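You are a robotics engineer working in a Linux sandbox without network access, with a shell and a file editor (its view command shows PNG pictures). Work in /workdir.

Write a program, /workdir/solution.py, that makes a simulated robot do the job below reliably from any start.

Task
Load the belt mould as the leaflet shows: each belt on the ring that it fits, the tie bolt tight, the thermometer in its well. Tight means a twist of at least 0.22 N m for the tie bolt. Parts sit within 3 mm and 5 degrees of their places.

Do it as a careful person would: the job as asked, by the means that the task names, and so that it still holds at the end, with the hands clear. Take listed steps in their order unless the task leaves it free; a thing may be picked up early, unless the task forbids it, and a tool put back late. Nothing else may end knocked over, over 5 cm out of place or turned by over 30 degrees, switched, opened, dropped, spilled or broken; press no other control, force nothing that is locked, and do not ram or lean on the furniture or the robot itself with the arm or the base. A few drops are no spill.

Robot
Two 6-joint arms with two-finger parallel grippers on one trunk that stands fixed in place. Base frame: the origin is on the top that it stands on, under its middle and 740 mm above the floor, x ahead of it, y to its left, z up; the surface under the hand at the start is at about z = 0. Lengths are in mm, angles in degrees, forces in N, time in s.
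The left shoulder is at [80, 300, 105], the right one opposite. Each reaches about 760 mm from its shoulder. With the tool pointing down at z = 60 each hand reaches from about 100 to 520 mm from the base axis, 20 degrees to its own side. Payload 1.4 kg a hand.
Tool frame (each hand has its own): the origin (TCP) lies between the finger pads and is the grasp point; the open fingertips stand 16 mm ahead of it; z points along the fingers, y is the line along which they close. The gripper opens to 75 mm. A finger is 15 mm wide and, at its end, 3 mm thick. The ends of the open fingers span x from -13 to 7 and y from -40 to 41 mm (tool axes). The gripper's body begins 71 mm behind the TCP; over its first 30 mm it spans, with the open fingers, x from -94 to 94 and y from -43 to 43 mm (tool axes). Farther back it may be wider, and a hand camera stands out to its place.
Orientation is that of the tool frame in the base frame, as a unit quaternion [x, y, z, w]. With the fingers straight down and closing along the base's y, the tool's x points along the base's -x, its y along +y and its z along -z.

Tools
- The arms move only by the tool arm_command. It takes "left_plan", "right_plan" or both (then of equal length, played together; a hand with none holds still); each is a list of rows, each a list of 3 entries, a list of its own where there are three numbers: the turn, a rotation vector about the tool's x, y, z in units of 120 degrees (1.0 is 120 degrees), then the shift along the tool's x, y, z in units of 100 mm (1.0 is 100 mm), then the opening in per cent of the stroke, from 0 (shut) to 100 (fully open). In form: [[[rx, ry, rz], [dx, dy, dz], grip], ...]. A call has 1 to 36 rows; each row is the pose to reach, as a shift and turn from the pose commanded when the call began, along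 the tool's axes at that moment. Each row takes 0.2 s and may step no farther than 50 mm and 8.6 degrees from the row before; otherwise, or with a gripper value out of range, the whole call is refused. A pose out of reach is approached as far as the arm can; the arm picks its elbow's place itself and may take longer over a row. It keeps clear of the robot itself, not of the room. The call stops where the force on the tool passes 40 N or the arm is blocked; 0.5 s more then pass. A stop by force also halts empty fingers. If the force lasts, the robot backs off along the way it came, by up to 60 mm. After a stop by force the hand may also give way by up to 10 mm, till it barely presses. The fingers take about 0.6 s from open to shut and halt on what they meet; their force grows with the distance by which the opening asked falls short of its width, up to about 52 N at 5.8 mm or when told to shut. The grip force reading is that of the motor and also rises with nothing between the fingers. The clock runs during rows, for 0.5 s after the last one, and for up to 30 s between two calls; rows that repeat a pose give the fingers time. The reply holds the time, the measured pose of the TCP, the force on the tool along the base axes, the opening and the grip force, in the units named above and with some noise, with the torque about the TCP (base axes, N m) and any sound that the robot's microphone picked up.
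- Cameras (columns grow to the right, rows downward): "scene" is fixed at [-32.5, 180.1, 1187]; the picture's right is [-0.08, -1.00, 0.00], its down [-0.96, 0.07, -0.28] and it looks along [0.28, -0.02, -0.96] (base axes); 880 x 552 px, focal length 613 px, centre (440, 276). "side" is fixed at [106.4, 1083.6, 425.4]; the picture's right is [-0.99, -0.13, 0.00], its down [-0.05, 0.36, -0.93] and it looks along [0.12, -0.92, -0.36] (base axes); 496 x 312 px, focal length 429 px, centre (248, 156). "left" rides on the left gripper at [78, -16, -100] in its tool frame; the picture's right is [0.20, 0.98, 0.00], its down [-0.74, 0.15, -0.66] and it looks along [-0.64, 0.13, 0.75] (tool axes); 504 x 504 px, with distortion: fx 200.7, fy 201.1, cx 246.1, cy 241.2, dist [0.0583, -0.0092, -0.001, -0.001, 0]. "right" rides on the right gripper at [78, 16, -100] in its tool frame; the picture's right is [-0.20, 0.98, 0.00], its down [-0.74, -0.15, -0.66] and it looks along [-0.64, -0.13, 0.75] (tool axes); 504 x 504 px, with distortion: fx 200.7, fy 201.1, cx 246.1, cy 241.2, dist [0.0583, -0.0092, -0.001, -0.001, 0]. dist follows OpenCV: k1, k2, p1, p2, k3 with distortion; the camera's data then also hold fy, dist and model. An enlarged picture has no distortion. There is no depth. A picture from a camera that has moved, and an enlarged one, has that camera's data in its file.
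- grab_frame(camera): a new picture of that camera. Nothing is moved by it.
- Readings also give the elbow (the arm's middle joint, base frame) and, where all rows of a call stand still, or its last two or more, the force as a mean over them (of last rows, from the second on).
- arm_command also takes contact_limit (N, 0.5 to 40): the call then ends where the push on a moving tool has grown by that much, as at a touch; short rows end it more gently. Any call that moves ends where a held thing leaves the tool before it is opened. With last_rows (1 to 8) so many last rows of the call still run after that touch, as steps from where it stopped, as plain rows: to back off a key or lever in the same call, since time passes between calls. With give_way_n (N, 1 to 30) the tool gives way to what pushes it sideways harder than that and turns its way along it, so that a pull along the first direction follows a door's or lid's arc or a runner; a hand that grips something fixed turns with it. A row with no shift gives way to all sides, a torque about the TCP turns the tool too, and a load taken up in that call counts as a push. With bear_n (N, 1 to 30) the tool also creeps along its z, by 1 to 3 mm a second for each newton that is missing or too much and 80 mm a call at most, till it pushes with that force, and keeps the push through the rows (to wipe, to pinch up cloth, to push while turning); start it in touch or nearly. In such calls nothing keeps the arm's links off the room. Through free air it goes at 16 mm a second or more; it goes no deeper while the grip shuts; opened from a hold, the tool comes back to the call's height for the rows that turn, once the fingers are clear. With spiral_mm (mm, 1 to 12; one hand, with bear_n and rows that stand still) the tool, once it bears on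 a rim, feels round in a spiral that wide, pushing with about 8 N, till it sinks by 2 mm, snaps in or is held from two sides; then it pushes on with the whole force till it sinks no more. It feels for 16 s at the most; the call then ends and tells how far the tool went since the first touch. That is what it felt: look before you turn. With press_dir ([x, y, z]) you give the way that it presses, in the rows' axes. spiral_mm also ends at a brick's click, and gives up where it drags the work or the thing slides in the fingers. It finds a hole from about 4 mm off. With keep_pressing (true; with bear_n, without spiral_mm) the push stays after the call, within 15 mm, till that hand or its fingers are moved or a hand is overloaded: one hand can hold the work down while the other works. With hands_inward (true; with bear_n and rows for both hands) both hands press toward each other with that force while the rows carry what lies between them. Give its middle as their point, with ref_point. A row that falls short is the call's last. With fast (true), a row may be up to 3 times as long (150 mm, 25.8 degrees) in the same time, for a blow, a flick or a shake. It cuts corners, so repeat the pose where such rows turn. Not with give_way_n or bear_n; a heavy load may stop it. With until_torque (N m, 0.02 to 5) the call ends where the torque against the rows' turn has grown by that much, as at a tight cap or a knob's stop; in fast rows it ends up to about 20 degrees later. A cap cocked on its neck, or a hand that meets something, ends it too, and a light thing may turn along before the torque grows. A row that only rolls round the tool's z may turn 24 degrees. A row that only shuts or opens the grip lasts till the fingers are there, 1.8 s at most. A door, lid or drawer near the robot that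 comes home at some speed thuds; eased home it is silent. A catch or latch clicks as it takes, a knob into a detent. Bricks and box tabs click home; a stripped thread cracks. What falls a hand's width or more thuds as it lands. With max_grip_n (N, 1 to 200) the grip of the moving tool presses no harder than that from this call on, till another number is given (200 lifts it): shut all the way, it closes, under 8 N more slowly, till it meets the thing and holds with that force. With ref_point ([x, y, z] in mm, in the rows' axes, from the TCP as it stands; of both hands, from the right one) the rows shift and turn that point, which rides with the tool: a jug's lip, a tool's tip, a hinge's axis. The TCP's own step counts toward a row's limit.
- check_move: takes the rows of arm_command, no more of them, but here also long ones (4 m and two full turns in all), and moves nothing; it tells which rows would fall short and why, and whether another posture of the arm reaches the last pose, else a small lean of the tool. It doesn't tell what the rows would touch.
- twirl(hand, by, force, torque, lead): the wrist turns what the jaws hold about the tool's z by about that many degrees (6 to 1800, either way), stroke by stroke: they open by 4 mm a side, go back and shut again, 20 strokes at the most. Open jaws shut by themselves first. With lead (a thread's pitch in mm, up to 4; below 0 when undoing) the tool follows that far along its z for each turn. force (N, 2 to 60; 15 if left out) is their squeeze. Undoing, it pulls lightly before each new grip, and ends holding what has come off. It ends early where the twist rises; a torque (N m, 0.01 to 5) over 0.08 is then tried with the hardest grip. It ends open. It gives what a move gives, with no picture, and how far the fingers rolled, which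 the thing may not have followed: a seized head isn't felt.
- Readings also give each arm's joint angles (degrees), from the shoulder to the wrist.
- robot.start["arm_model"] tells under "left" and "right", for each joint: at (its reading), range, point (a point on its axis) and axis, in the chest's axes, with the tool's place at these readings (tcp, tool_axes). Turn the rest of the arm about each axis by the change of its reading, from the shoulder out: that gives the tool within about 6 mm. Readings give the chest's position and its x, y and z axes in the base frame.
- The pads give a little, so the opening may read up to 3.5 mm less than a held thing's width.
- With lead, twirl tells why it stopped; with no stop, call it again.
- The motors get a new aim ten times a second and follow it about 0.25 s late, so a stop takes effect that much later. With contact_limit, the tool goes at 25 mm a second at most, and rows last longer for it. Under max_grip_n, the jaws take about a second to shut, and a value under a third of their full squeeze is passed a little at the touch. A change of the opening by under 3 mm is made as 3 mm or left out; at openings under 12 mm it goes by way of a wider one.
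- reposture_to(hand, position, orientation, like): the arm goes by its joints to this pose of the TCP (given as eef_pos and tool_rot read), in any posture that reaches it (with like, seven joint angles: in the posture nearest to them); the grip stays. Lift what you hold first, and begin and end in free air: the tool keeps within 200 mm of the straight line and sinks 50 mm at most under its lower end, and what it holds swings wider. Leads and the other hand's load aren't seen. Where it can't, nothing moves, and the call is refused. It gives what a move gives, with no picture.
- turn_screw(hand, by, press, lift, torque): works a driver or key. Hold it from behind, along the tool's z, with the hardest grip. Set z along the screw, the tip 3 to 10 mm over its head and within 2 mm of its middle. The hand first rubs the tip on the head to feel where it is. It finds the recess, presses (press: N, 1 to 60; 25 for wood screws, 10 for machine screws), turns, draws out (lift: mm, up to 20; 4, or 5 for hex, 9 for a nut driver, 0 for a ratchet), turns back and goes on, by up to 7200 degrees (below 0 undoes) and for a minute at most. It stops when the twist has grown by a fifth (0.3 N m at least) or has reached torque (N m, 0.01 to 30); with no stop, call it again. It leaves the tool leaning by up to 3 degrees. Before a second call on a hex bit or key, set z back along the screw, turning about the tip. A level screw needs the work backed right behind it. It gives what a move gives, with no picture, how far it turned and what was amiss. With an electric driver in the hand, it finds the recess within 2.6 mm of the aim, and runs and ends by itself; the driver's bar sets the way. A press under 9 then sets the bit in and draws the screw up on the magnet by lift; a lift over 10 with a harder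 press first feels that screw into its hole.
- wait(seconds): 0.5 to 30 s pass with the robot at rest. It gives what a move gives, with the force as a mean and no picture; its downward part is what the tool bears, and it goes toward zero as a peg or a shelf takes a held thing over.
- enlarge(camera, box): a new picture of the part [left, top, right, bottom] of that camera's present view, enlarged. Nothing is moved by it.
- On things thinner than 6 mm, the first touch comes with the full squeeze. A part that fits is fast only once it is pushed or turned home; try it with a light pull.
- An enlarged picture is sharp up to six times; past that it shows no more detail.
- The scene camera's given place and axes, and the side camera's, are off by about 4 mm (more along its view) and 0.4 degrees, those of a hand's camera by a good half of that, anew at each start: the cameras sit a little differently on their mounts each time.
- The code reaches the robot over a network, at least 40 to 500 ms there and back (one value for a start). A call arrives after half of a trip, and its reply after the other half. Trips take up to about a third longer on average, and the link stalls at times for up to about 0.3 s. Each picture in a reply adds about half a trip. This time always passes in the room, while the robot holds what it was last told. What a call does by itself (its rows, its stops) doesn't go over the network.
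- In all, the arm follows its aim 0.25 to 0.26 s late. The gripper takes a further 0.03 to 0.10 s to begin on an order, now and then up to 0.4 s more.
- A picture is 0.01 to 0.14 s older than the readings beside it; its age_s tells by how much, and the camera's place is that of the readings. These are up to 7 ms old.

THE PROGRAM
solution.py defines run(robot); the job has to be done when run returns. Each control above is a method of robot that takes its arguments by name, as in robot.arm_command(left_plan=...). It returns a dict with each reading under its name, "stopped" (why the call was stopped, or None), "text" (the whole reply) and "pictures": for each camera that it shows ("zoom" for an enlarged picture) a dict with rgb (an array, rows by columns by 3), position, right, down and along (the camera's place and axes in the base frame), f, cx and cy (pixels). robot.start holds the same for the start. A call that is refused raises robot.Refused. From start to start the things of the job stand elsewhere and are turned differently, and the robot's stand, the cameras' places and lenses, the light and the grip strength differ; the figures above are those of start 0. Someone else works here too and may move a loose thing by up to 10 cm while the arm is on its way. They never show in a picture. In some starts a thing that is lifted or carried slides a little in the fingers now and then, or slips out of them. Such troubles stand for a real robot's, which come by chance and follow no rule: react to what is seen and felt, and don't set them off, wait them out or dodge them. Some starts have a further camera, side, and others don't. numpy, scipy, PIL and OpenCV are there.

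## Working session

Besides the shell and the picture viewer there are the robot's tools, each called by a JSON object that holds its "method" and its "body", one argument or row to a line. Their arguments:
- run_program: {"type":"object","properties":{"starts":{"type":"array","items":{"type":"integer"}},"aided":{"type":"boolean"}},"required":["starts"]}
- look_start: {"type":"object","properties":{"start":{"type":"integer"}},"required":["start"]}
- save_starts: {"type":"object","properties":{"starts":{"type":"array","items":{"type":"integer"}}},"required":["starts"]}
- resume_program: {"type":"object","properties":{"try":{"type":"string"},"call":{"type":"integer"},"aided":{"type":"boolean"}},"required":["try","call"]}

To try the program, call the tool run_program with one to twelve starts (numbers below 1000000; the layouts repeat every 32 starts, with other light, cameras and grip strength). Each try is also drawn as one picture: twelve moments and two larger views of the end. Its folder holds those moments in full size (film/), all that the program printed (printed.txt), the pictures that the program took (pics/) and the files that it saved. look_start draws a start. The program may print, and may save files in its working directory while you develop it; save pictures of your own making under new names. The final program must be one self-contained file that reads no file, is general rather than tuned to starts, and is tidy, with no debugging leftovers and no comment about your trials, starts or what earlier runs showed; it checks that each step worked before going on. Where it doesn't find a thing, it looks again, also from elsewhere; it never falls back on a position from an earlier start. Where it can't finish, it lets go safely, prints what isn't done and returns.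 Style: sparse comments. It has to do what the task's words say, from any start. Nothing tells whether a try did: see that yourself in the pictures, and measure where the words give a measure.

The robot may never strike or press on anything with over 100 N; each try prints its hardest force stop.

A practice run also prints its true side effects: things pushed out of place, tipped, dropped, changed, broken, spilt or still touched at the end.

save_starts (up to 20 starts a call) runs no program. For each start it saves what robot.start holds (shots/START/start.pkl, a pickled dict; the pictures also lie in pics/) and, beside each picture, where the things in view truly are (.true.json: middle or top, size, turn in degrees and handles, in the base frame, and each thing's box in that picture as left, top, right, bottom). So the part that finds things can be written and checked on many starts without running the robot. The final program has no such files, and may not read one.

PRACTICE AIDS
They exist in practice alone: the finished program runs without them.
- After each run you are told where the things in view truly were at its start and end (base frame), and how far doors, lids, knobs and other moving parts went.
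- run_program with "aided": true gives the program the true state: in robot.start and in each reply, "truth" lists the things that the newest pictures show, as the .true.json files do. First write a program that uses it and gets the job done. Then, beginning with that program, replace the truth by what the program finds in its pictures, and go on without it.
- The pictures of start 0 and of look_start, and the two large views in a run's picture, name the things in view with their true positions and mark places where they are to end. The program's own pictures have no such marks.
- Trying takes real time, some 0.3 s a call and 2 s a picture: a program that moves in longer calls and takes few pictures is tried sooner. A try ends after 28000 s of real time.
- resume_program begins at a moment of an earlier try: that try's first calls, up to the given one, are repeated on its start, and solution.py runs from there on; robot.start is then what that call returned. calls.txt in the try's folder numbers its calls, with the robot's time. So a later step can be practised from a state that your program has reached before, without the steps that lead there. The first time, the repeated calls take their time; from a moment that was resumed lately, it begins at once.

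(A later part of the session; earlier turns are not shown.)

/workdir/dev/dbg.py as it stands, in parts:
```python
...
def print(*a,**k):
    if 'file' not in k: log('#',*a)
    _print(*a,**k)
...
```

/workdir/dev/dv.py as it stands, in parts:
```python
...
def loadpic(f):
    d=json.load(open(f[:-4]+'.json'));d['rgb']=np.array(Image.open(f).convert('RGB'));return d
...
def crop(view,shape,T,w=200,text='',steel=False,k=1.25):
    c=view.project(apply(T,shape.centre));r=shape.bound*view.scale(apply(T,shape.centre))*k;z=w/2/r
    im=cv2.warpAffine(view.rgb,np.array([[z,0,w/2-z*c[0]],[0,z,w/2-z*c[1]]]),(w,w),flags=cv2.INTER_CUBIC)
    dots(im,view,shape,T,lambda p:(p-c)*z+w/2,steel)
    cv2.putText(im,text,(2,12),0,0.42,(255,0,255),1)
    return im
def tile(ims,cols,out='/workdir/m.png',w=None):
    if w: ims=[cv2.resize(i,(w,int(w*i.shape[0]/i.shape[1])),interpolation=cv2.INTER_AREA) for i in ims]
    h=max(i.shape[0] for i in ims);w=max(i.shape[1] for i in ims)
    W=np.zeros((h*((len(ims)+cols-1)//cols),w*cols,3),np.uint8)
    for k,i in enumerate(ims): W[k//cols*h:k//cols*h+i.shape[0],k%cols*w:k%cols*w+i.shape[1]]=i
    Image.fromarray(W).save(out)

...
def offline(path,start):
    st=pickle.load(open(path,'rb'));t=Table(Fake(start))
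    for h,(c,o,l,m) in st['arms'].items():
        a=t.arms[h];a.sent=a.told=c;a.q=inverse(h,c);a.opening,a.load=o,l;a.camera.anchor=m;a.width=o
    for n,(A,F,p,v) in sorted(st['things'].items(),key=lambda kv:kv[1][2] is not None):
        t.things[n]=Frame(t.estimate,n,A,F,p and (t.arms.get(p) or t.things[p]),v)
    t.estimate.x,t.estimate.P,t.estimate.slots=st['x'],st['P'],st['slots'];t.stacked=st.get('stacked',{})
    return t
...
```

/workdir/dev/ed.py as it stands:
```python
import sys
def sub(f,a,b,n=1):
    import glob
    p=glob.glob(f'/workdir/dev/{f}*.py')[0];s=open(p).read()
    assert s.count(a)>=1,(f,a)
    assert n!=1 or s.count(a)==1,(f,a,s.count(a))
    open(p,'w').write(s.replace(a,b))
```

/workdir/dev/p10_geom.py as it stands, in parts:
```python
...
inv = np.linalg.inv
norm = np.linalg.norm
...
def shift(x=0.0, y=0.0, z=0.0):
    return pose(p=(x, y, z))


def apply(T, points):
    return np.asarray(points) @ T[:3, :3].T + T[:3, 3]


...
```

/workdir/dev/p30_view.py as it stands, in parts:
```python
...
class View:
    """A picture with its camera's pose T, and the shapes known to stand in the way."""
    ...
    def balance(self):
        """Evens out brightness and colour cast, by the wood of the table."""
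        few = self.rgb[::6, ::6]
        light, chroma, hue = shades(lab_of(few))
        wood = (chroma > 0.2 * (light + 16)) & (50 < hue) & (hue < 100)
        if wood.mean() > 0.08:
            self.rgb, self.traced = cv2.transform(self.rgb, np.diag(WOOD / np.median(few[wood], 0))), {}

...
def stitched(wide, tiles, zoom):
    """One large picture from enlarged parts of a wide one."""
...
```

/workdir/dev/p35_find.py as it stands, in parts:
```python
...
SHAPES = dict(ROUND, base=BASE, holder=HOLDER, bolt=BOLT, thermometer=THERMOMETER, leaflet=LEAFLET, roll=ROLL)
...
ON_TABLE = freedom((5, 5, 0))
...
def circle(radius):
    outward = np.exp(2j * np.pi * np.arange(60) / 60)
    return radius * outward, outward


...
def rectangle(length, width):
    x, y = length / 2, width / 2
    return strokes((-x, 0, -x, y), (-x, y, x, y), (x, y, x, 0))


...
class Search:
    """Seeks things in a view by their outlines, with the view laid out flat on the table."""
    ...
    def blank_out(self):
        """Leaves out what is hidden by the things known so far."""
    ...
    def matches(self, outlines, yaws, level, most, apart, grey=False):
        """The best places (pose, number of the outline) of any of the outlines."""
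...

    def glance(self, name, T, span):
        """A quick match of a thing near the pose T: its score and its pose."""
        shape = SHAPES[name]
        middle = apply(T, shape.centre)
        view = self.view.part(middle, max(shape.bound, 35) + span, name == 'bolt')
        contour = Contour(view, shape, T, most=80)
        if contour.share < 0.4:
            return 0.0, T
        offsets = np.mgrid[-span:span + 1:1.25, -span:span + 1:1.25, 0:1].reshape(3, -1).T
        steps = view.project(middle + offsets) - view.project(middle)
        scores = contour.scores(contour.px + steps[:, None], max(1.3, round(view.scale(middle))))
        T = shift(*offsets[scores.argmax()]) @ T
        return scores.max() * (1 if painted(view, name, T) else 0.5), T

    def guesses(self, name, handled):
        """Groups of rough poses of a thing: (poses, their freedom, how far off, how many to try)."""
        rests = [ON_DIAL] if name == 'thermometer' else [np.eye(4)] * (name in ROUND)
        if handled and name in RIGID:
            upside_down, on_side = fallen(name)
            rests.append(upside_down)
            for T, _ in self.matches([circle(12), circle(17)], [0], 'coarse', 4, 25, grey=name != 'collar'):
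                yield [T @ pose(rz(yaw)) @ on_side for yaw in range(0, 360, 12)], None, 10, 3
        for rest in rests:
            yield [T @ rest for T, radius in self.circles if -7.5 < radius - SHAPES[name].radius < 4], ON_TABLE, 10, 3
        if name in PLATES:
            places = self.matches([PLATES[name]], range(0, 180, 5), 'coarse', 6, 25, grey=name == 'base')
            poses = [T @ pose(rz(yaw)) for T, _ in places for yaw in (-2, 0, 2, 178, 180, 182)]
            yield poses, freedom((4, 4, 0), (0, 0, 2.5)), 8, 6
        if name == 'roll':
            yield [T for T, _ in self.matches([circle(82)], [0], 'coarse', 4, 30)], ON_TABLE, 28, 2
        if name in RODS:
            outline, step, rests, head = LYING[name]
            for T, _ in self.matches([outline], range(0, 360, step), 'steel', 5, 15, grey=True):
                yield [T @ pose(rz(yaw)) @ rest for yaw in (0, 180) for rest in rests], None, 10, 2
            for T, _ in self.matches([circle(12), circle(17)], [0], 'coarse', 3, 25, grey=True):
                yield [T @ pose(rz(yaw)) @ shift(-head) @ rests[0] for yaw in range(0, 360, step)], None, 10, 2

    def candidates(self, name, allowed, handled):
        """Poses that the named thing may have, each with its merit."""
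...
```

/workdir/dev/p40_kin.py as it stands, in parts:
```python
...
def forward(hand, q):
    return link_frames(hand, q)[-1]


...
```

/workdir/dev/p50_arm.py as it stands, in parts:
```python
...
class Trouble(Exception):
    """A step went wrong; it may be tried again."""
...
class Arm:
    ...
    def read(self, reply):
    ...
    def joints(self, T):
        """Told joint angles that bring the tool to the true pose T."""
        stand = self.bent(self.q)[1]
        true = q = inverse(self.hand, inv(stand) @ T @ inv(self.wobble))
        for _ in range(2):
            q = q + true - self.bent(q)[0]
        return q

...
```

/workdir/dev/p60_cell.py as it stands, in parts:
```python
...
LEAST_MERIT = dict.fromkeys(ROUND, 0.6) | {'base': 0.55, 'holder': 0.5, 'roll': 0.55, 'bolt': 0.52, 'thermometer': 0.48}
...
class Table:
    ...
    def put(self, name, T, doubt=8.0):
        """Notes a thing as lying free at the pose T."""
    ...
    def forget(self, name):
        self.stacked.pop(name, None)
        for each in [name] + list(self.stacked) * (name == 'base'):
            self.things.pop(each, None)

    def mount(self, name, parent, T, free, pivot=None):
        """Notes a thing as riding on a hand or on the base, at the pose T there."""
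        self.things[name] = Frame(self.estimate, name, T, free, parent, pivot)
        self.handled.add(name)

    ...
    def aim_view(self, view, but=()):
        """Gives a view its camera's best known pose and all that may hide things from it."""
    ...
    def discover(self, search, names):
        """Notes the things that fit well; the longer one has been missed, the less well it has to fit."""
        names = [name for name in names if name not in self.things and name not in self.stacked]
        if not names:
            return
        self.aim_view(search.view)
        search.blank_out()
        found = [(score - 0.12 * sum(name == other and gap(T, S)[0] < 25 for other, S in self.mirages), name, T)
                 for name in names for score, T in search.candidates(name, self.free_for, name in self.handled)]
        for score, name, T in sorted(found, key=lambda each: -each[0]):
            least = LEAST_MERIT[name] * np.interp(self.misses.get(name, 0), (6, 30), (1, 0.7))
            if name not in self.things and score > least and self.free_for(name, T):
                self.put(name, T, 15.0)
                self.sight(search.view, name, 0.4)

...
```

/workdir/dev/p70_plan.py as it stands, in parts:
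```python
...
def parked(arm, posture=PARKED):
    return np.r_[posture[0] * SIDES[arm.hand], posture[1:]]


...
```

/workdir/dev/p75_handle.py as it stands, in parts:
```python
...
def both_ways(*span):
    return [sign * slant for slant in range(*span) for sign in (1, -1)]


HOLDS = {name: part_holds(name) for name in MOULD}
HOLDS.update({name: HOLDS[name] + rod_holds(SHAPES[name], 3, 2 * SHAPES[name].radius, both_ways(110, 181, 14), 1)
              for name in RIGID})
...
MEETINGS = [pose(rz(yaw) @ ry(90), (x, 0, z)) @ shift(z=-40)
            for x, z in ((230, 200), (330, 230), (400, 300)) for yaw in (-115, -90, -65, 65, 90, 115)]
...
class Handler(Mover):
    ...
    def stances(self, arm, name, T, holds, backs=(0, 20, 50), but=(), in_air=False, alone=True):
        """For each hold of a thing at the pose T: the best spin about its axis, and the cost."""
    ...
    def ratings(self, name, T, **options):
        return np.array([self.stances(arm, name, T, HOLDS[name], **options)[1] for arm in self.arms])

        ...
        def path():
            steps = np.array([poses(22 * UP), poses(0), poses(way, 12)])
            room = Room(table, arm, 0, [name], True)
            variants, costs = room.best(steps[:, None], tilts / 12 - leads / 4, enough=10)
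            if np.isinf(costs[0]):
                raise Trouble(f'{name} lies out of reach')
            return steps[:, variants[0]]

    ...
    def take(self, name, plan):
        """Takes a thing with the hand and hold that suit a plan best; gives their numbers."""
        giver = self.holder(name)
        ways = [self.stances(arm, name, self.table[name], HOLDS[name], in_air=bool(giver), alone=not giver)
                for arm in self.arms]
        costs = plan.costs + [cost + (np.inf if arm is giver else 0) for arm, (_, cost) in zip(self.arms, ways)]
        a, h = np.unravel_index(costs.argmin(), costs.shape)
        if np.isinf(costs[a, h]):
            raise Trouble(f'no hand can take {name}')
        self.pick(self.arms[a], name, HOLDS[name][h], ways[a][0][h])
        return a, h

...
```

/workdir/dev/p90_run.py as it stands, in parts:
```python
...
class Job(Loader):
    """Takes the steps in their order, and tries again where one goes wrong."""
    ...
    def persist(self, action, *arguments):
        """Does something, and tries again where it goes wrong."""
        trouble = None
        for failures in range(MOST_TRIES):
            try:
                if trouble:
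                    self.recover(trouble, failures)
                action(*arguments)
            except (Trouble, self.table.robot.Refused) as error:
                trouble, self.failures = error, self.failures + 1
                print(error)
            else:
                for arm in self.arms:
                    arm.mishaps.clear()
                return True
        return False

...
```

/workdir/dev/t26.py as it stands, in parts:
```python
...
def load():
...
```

```bash
cd /workdir; ls runs/050_start{3,17,40,9}/ck_*.pkl | sed 's/runs.050_//' | tr '\n' ' ' | cut -c1-1500; echo; grep -n -E "=====|TRUE small|found ring|survey" runs/050_start40/log.txt | sed -n '/ring 36 side/,$p' | cut -c1-130 | awk '{k=$4" "$5" "$6" "$7; if(k!=p) print; p=k}' | head -30
```

```text
start17/ck_138.pkl start17/ck_203.pkl start17/ck_222.pkl start17/ck_236.pkl start17/ck_243.pkl start17/ck_244.pkl start17/ck_252.pkl start17/ck_269.pkl start17/ck_291.pkl start17/ck_310.pkl start17/ck_39.pkl start17/ck_55.pkl start3/ck_132.pkl start3/ck_150.pkl start3/ck_201.pkl start3/ck_204.pkl start3/ck_217.pkl start3/ck_225.pkl start3/ck_237.pkl start3/ck_238.pkl start3/ck_246.pkl start3/ck_258.pkl start3/ck_259.pkl start3/ck_267.pkl start3/ck_280.pkl start3/ck_303.pkl start3/ck_343.pkl start3/ck_53.pkl start3/ck_77.pkl start40/ck_104.pkl start40/ck_124.pkl start40/ck_193.pkl start40/ck_201.pkl start40/ck_222.pkl start40/ck_234.pkl start40/ck_235.pkl start40/ck_243.pkl start40/ck_255.pkl start40/ck_256.pkl start40/ck_264.pkl start40/ck_275.pkl start40/ck_295.pkl start40/ck_382.pkl start40/ck_439.pkl start40/ck_440.pkl start40/ck_441.pkl start40/ck_442.pkl start40/ck_443.pkl start40/ck_444.pkl start40/ck_445.pkl start40/ck_446.pkl start40/ck_476.pkl start40/ck_495.pkl start40/ck_592.pkl start9/ck_1032.pkl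 start9/ck_1116.pkl start9/ck_1200.pkl start9/ck_1284.pkl start9/ck_136.pkl start9/ck_1368.pkl start9/ck_1452.pkl start9/ck_153.pkl start9/ck_1536.pkl start9/ck_1620.pkl start9/ck_168.pkl start9/ck_1704.pkl start9/ck_1788.pkl start9/ck_1872.pkl start9/ck_1956.pkl start9/ck_2040.pkl start9/ck_2124.pkl start9/ck_220.pkl start9/ck_2208.pkl start9/ck_2292.pkl start9/ck_2376.pkl start9/ck_2395.pkl start9/ck_304.pkl start9/ck_388.pkl start9/ck_39.pkl start9/ck_403.pkl start9/ck_

389: 693 c275 ===== ring 36 side
391: 693 c275   found ring 36 [0. 0. 1.] [300.4 294.9  13. ]
403: 713 c283   TRUE smallest mould 0 [306. 293.  13.] -> [304. 292.  52.] tilt 1
423: 763 c295 ===== ring 36 down
426: 787 c307 survey scene 2s [] missing ['ring 36']
439: 884 c348 survey left 1s [] missing ['ring 36']
456: 914 c355 survey right 1s [] missing ['ring 36']
465: 931 c359 survey left 0s [] missing ['ring 36']
471: 946 c362 survey left 2s [] missing ['ring 36']
482: 967 c366 survey right 1s [] missing ['ring 36']
488: 980 c370 survey left 0s [] missing ['ring 36']
494: 990 c373 survey left 1s [] missing ['ring 36']
500:1006 c376 survey left 1s [] missing ['ring 36']
507:1028 c381 survey right 1s [] missing ['ring 36']
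508:1028 c381 # not found ring 36
509:1028 c381 >> recover not found ring 36 1
513:1058 c394 survey scene 2s [] missing ['ring 36']
516:1147 c431 survey scene 1s [] missing ['ring 36']
526:1166 c435 survey left 1s [] missing ['ring 36']
537:1178 c438 survey left 1s [('ring 36', array([323., -78.,  15.]))] missing []
538:1178 c438   found ring 36 [-0.9  0.  -0.3] [323.4 -77.9  15.3]
589:1218 c446 ===== ring 36 up
591:1218 c446   found ring 36 [-0.9  0.  -0.3] [323.4 -77.9  15.3]
622:1350 c476 ===== ring 42 side
624:1350 c476   found ring 42 [0. 0. 1.] [181.5  90.3  13. ]
644:1414 c495 survey right 3s [('ring 42', array([ 263., -159.,   13.]))] missing ['ring 36']
647:1414 c495 ===== ring 42 up
651:1434 c506 survey scene 4s [('ring 36', array([150.,  11.,  13.]))] missing ['ring 42']
652:1456 c518 survey scene 1s [] missing ['ring 42']
664:1514 c547 survey left 1s [] missing ['ring 42']
```

```bash
cd /workdir; cat > dev/t102.py <<'E'
exec(open('/workdir/dev/dv.py').read())
def sets(run):
    fs=sorted(glob.glob(f'/workdir/runs/{run}/pics/*.png'));calls=[l.split() for l in open(f'/workdir/runs/{run}/calls.txt')]
    ov=[i for i,f in enumerate(fs) if f.endswith('scene.png') and i+9<len(fs) and all('zoom' in g for g in fs[i+1:i+10])]
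    ss=sorted(glob.glob(f'/workdir/runs/{run}/s*.jpg'),key=lambda f:int(os.path.basename(f)[1:-4]))
    return {int(os.path.basename(s)[1:-4]):fs[i:i+10] for s,i in zip(ss,ov[-len(ss):] if len(ov)>=len(ss) else ov)}
CASES=[('050_start3',77,88,'ring 36',(277,-217,15)),('050_start3',77,100,'ring 36',(277,-217,15)),('050_start3',150,161,'collar',(187,120,14)),('050_start17',55,66,'ring 36',(160,33,15)),('050_start17',55,173,'ring 36',(160,33,15)),
 ('050_start40',124,135,'collar',(156,-76,14)),('050_start40',295,307,'ring 36',(323,-78,15)),('050_start9',54,65,'cover',(332,61,19))]
ims=[]
for run,ck,n,name,P in CASES:
    s=int(run.split('start')[1]);f=f'/workdir/runs/{run}/ck_{ck}.pkl'
    t=offline(f,s);st=pickle.load(open(f,'rb'));T=View(st['pics']['scene']).T;t.cameras['scene'].anchor=T;t.cameras['scene'].pivot=T[:3,3]
    pics=[loadpic(g) for g in sets(run)[n]]
    for a in t.arms.values(): a.q=parked(a);a.told=a.sent=forward(a.hand,a.q)
    view=t.view('scene',stitched(pics[0],pics[1:],2.4));view.balance();S=Search(view);t.forget(name);t.aim_view(view);S.blank_out()
    t0=time.time();r=sorted(S.candidates(name,t.free_for,True),key=lambda e:-e[0])
    near=[(round(float(m),2),round(float(T[2,2]),1),T) for m,T in r if norm(apply(T,SHAPES[name].centre)-P)<20]
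    far=[round(float(m),2) for m,T in r if norm(apply(T,SHAPES[name].centre)-P)>=20]
    print(run,n,name,[e[:2] for e in near],'far',far[:3],'%.1fs'%(time.time()-t0))
    ims.append(crop(view,SHAPES[name],near[0][2] if near else shift(*P[:2]),240,'%s %s'%(n,near[0][:2] if near else ''),k=1.8))
tile(ims,4)
E
python dev/t102.py
```

```text
050_start3 88 ring 36 [(0.68, -0.3), (0.67, -0.3), (0.67, -0.4)] far [0.28, 0.26, 0.26] 0.7s
050_start3 100 ring 36 [(0.72, -0.4), (0.69, -0.3), (0.67, -0.3), (0.14, -1.0)] far [0.28, 0.27, 0.26] 0.7s
050_start3 161 collar [(0.34, 1.0)] far [0.27, 0.25, 0.22] 0.5s
050_start17 66 ring 36 [(0.54, -0.4), (0.5, -0.4), (0.41, -0.3), (0.32, 1.0), (0.25, -1.0)] far [0.19, 0.16, 0.16] 0.7s
050_start17 173 ring 36 [(0.56, -0.4), (0.54, -0.4), (0.41, -0.3), (0.29, 1.0), (0.28, 1.0), (0.26, -1.0), (0.25, -1.0)] far [0.19, 0.16] 0.9s
050_start40 135 collar [(0.37, 1.0), (0.31, -1.0)] far [0.23, 0.23, 0.22] 0.5s
050_start40 307 ring 36 [] far [0.4, 0.39, 0.39] 1.4s
050_start9 65 cover [(0.59, -0.0), (0.56, -0.0), (0.56, 0.0), (0.37, 1.0), (0.3, 1.0), (0.29, 1.0), (0.24, -1.0), (0.24, -1.0), (0.23, -1.0)] far [] 1.0s
```

View /workdir/m.png

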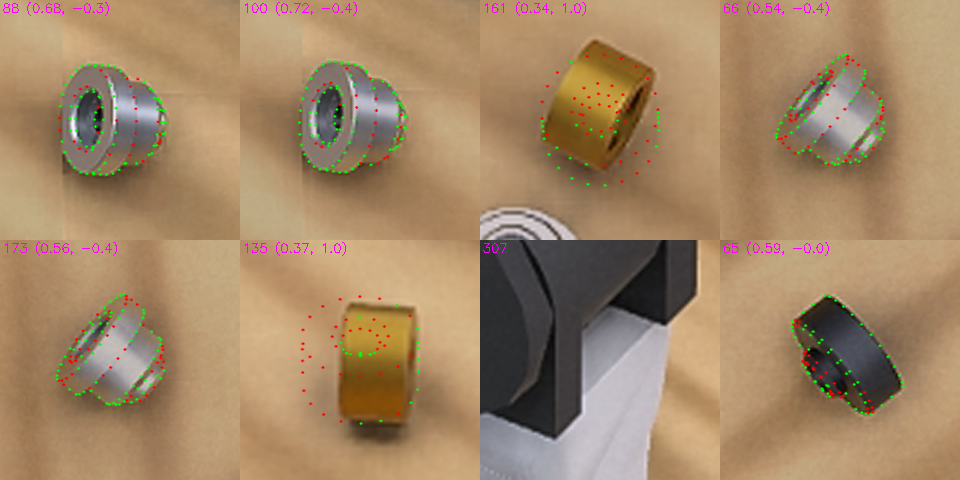

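```bash
cd /workdir; cat > /tmp/e.py <<'E'
exec(open('/workdir/dev/ed.py').read())
sub('p35','''            for T, _ in self.matches([circle(12), circle(17)], [0], 'coarse', 4, 25, grey=name != 'collar'):
''','''            outlines = [rectangle(0.85 * SHAPES[name].top, 2 * SHAPES[name].radius), circle(SHAPES[name].radius - 2)]
            for T, _ in self.matches(outlines, range(0, 180, 20), 'fine', 5, 20, grey=name != 'collar'):
''')
sub('p60','''            least = LEAST_MERIT[name] * np.interp(self.misses.get(name, 0), (6, 30), (1, 0.7))
''','''            least = LEAST_MERIT[name] * np.interp(self.misses.get(name, 0), (6, 30), (1, 0.7))
            least = min(least, 0.52) if name in self.handled else least
''')
E
python /tmp/e.py; python dev/t102.py; cat > dev/t103.py <<'E'
exec(open('/workdir/dev/dv.py').read())
t=offline('/workdir/runs/050_start40/ck_439.pkl',40);job=Job(t)
n='ring 36';print(t[n][:3,2:].T,job.ratings(n,t[n]).round(1))
for n in ('ring 36','cover','collar','ring 60'):
  print(n)
  for h in range(18,len(HOLDS[n])):
    hold=HOLDS[n][h];giver,taker=job.arms;res=[]
    best=min(MEETINGS,key=lambda T:job.stances(giver,n,T,[hold],backs=(0,50),in_air=True)[1][0]+job.stances(taker,n,T,HOLDS[n][:18],backs=(0,50),in_air=True)[1].min())
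    sp,c=job.stances(giver,n,best,[hold],backs=(0,50),in_air=True)
    if np.isinf(c[0]): print('  none');continue
    giver.q=giver.joints(best@sp[0]@inv(hold.T));giver.told=giver.sent=forward(giver.hand,giver.q);giver.load,giver.hold,giver.width=n,hold,hold.width
    t.mount(n,giver,hold.T,ON_TABLE)
    c2=job.stances(taker,n,t[n],HOLDS[n][:18],in_air=True,alone=False)[1]
    print('  ',hold.T[:3,2].round(1),round(c[0],1),'taker',c2.min().round(1),np.isfinite(c2).sum())
    giver.load=None;t.put(n,shift(900))
E
python dev/t103.py
```

```text
050_start3 88 ring 36 [(0.7, -0.4), (0.68, -0.3), (0.47, -0.4)] far [0.28, 0.26, 0.26] 1.7s
050_start3 100 ring 36 [(0.71, -0.3), (0.7, -0.3), (0.48, -0.3), (0.14, -1.0)] far [0.28, 0.27, 0.26] 2.6s
050_start3 161 collar [(0.69, -0.0), (0.69, 0.0), (0.53, -0.0), (0.34, 1.0)] far [0.27, 0.25, 0.24] 1.9s
050_start17 66 ring 36 [(0.32, 1.0), (0.25, -1.0)] far [0.32, 0.32, 0.31] 2.9s
050_start17 173 ring 36 [(0.29, 1.0), (0.28, 1.0), (0.26, -1.0), (0.25, -1.0)] far [0.32, 0.32, 0.3] 3.6s
050_start40 135 collar [(0.71, 0.0), (0.7, 0.0), (0.7, -0.0), (0.37, 1.0), (0.31, -1.0)] far [0.35, 0.23, 0.23] 2.1s
050_start40 307 ring 36 [] far [0.38, 0.34, 0.34] 2.5s
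050_start9 65 cover [(0.6, -0.0), (0.58, 0.0), (0.5, -0.0), (0.37, 1.0), (0.3, 1.0), (0.29, 1.0), (0.24, -1.0), (0.24, -1.0), (0.23, -1.0)] far [0.22, 0.19, 0.19] 1.7s
[[ -0.94   0.01  -0.34]
 [335.67 -78.    19.68]] [[inf inf inf inf inf inf inf inf inf inf inf inf inf inf inf inf inf inf inf 1.8 inf inf inf inf inf inf inf inf inf inf]
 [inf inf inf inf inf inf inf inf inf inf inf inf inf inf inf inf inf inf inf 1.  inf 2.  inf inf inf inf inf inf inf inf]]
ring 36
   [-0.9  0.   0.3] 0.9 taker 2.0 12
   [0.9 0.  0.3] 1.4 taker 0.8 14
   [-0.8  0.   0.6] 1.0 taker 1.5 9
   [0.8 0.  0.6] 1.4 taker 1.1 18
   [-0.7  0.   0.7] 1.1 taker 0.9 17
   [0.7 0.  0.7] 1.5 taker 1.1 18
   [-0.5  0.   0.9] 0.9 taker 1.3 18
   [0.5 0.  0.9] 1.6 taker 1.4 18
   [-0.2  0.   1. ] 0.6 taker 1.3 15
   [0.2 0.  1. ] 1.6 taker 1.1 18
   [-0.  0.  1.] 0.7 taker 1.1 15
   [0. 0. 1.] 1.1 taker 1.3 13
cover
   [-0.9  0.   0.3] 0.9 taker 2.7 5
   [0.9 0.  0.3] 1.4 taker 1.0 12
   [-0.8  0.   0.6] 1.0 taker 1.1 7
   [0.8 0.  0.6] 1.4 taker 1.3 18
   [-0.7  0.   0.7] 1.1 taker 0.9 9
   [0.7 0.  0.7] 1.5 taker 0.8 18
   [-0.5  0.   0.9] 0.9 taker 1.4 15
   [0.5 0.  0.9] 1.6 taker 0.5 18
   [-0.2  0.   1. ] 0.6 taker 1.2 15
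   [0.2 0.  1. ] 1.6 taker 0.7 18
   [-0.  0.  1.] 0.7 taker 1.0 15
   [0. 0. 1.] 1.1 taker 1.0 15
collar
   [-0.9  0.   0.3] 0.9 taker inf 0
   [0.9 0.  0.3] 1.4 taker 1.0 9
   [-0.8  0.   0.6] 1.0 taker 2.5 6
   [0.8 0.  0.6] 1.4 taker 0.6 9
   [-0.7  0.   0.7] 1.1 taker 1.6 9
   [0.7 0.  0.7] 1.5 taker 0.3 9
   [-0.5  0.   0.9] 0.9 taker 1.1 12
   [0.5 0.  0.9] 1.6 taker 0.7 17
   [-0.2  0.   1. ] 0.6 taker 1.0 15
   [0.2 0.  1. ] 1.6 taker 0.7 18
   [-0.  0.  1.] 0.7 taker 1.0 15
   [0. 0. 1.] 1.0 taker 1.0 15
ring 60
   [-0.9  0.   0.3] 0.9 taker 0.5 14
   [0.9 0.  0.3] 1.4 taker 0.2 17
   [-0.8  0.   0.6] 1.0 taker 0.3 16
   [0.8 0.  0.6] 1.4 taker 0.2 17
   [-0.7  0.   0.7] 1.1 taker 0.3 17
   [0.7 0.  0.7] 1.5 taker 0.2 14
   [-0.5  0.   0.9] 0.9 taker 0.6 18
   [0.5 0.  0.9] 1.6 taker 0.4 17
   [-0.2  0.   1. ] 0.6 taker 1.1 15
   [0.2 0.  1. ] 1.6 taker 0.7 18
   [-0.  0.  1.] 0.7 taker 1.1 15
   [0. 0. 1.] 1.0 taker 1.1 15
```

```bash
cd /workdir; cat > /tmp/e.py <<'E'
exec(open('/workdir/dev/ed.py').read())
sub('p35','''            outlines = [rectangle(0.85 * SHAPES[name].top, 2 * SHAPES[name].radius), circle(SHAPES[name].radius - 2)]
            for T, _ in self.matches(outlines, range(0, 180, 20), 'fine', 5, 20, grey=name != 'collar'):
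''','''            outline = rectangle(0.85 * SHAPES[name].top, 2 * SHAPES[name].radius)
            for T, _ in self.matches([outline], range(0, 180, 20), 'fine', 3, 20, name != 'collar') + self.blobs():
''')
sub('p35','''            for T, _ in self.matches([circle(12), circle(17)], [0], 'coarse', 3, 25, grey=True):
''','''            for T, _ in self.blobs():
''')
sub('p35','''    def glance(self, name, T, span):''','''    def blobs(self):
        return self.matches([circle(12), circle(17)], [0], 'coarse', 3, 25, grey=True)

    def glance(self, name, T, span):''')
sub('p75','both_ways(110, 181, 14)','both_ways(116, 181, 16)')
E
python /tmp/e.py; python dev/t102.py; python dev/t103.py | grep -A2 -E "^(collar|cover|\[\[)"; cat dev/t94.py | head -40
```

```text
050_start3 88 ring 36 [(0.68, -0.3), (0.67, -0.3), (0.67, -0.4)] far [0.28, 0.26, 0.26] 2.6s
050_start3 100 ring 36 [(0.72, -0.4), (0.69, -0.3), (0.67, -0.3), (0.14, -1.0)] far [0.28, 0.27, 0.26] 2.9s
050_start3 161 collar [(0.34, 1.0)] far [0.27, 0.25, 0.24] 1.4s
050_start17 66 ring 36 [(0.54, -0.4), (0.5, -0.4), (0.41, -0.3), (0.32, 1.0), (0.25, -1.0)] far [0.32, 0.31, 0.31] 2.6s
050_start17 173 ring 36 [(0.56, -0.4), (0.54, -0.4), (0.41, -0.3), (0.29, 1.0), (0.28, 1.0), (0.26, -1.0), (0.25, -1.0)] far [0.32, 0.32, 0.3] 2.7s
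050_start40 135 collar [(0.71, 0.0), (0.7, 0.0), (0.7, -0.0), (0.37, 1.0), (0.31, -1.0)] far [0.23, 0.23, 0.22] 1.5s
050_start40 307 ring 36 [] far [0.4, 0.39, 0.39] 2.6s
050_start9 65 cover [(0.6, -0.0), (0.59, -0.0), (0.58, 0.0), (0.56, -0.0), (0.56, 0.0), (0.5, -0.0), (0.37, 1.0), (0.3, 1.0), (0.29, 1.0), (0.24, -1.0), (0.24, -1.0), (0.23, -1.0)] far [0.22, 0.19, 0.19] 2.4s
[[ -0.94   0.01  -0.34]
 [335.67 -78.    19.68]] [[inf inf inf inf inf inf inf inf inf inf inf inf inf inf inf inf inf inf inf 2.7 inf inf inf inf inf inf inf inf]
 [inf inf inf inf inf inf inf inf inf inf inf inf inf inf inf inf inf inf inf 1.1 inf inf inf inf inf inf inf inf]]
--
cover
   [-0.9  0.   0.4] 0.9 taker 1.6 6
   [0.9 0.  0.4] 1.4 taker 1.2 12
--
collar
   [-0.9  0.   0.4] 0.9 taker 3.4 1
   [0.9 0.  0.4] 1.4 taker 0.8 9
exec(open('/workdir/dev/dv.py').read())
import multiprocessing as mp
variant=sys.argv[1]
runs={}
for d in sorted(glob.glob('/workdir/runs/*_start*')):
    s=int(d.split('start')[-1]);fs=sorted(glob.glob(d+'/pics/*.png'));names=[os.path.basename(f)[4:-4] for f in fs]
    k=next((i for i in range(len(fs)-9) if names[i]=='scene' and names[i+1:i+10]==['zoom']*9),None)
    if k is not None and k<6 and int(os.path.basename(d)[:3])>=29 and os.path.exists(d+'/s014.jpg'): runs[s]=fs[k:k+10]
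KEY={'base':'base','holder':'holder','bolt':'bolt','thermometer':'thermometer','cover':'cover','collar':'collar'}
def one(s):
    pics=[loadpic(f) for f in runs[s]]
    for p in pics:
        for k in ('position','right','down','along'): p[k]=np.array(p[k])
        if len(sys.argv)>2: p['rgb']=cv2.transform(p['rgb'],np.diag(eval(sys.argv[2])))
    fake=Fake(s);fake.start['pictures']['scene']=pics[0];t=Table(fake)
    for a in t.arms.values(): a.q=parked(a);a.told=a.sent=forward(a.hand,a.q)
    view=t.view('scene',stitched(pics[0],pics[1:],2.4));best={};other={}
    tr=truth(s)
    def good(n,T):
        x=tr.get(n.replace(' ',''))
        if x is None: return None
        c=apply(T,SHAPES[n].centre) if n not in RODS else apply(T,SHAPES[n].top/2*UP)
        return norm(c[:2]-x['centre'][:2])<30
    _c=Search.candidates
    def cand(self,name,allowed):
        r=list(_c(self,name,allowed))
        for m,T in r:
            g=good(name,T)
            if g is not None: (best if g else other)[name]=max((best if g else other).get(name,0),m)
        return r
    Search.candidates=cand
    t.survey(view);Search.candidates=_c
    return s,[n for n in NEEDED+['holder'] if n not in t.things],[n for n in t.things if good(n,t[n]) is not None and not good(n,t[n])],best,other
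if __name__=='__main__':
    cv2.setNumThreads(1)
    with mp.Pool(2) as p: R=p.map(one,sorted(runs),1)
    pickle.dump(R,open(f'/tmp/ev_{variant}.pkl','wb'))
    print(len(R),'missing',sum(len(r[1]) for r in R),'false',sum(len(r[2]) for r in R))
    print('; '.join(f'{s}: '+','.join(m)+(' FALSE '+','.join(f) if f else '') for s,m,f,_,_ in R if m or f))
```

```bash
cd /workdir; cat > /tmp/e.py <<'E'
exec(open('/workdir/dev/ed.py').read())
sub('p35',"""'fine', 3, 20, name != 'collar')""","""'fine', 6, 20, name != 'collar')""")
sub('p75','''        if np.isinf(costs[a, h]):
            raise Trouble(f'no hand can take {name}')''','''        if np.isinf(costs[a, h]):
            if giver:
                giver.hold.cost += 2
            raise Trouble(f'no hand can take {name}')''')
sub('p90','''except (Trouble, self.table.robot.Refused) as error:''','''except (Trouble, self.table.robot.Refused, KeyError, np.linalg.LinAlgError) as error:''')
E
python /tmp/e.py; python dev/t102.py | cut -c1-150; awk 'length>120{print FILENAME": "FNR}' dev/p*.py; ./mk e0
```

```text
050_start3 88 ring 36 [(0.68, -0.3), (0.67, -0.3), (0.67, -0.4)] far [0.28, 0.28, 0.26] 2.8s
050_start3 100 ring 36 [(0.72, -0.4), (0.69, -0.3), (0.67, -0.3), (0.14, -1.0)] far [0.28, 0.27, 0.26] 2.5s
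050_start3 161 collar [(0.69, -0.0), (0.54, -0.0), (0.34, 1.0), (0.32, 0.0)] far [0.27, 0.25, 0.24] 1.2s
050_start17 66 ring 36 [(0.54, -0.4), (0.5, -0.4), (0.41, -0.3), (0.32, 1.0), (0.25, -1.0)] far [0.33, 0.33, 0.32] 2.5s
050_start17 173 ring 36 [(0.56, -0.4), (0.54, -0.4), (0.41, -0.3), (0.29, 1.0), (0.28, 1.0), (0.26, -1.0), (0.25, -1.0)] far [0.33, 0.32, 0.32] 2.5s
050_start40 135 collar [(0.71, 0.0), (0.7, 0.0), (0.7, -0.0), (0.37, 1.0), (0.31, -1.0)] far [0.4, 0.25, 0.24] 1.2s
050_start40 307 ring 36 [] far [0.4, 0.39, 0.39] 1.9s
050_start9 65 cover [(0.6, -0.0), (0.59, -0.0), (0.58, 0.0), (0.56, -0.0), (0.56, 0.0), (0.5, -0.0), (0.37, 1.0), (0.3, 1.0), (0.29, 1.0), (0.24, -1.0
```

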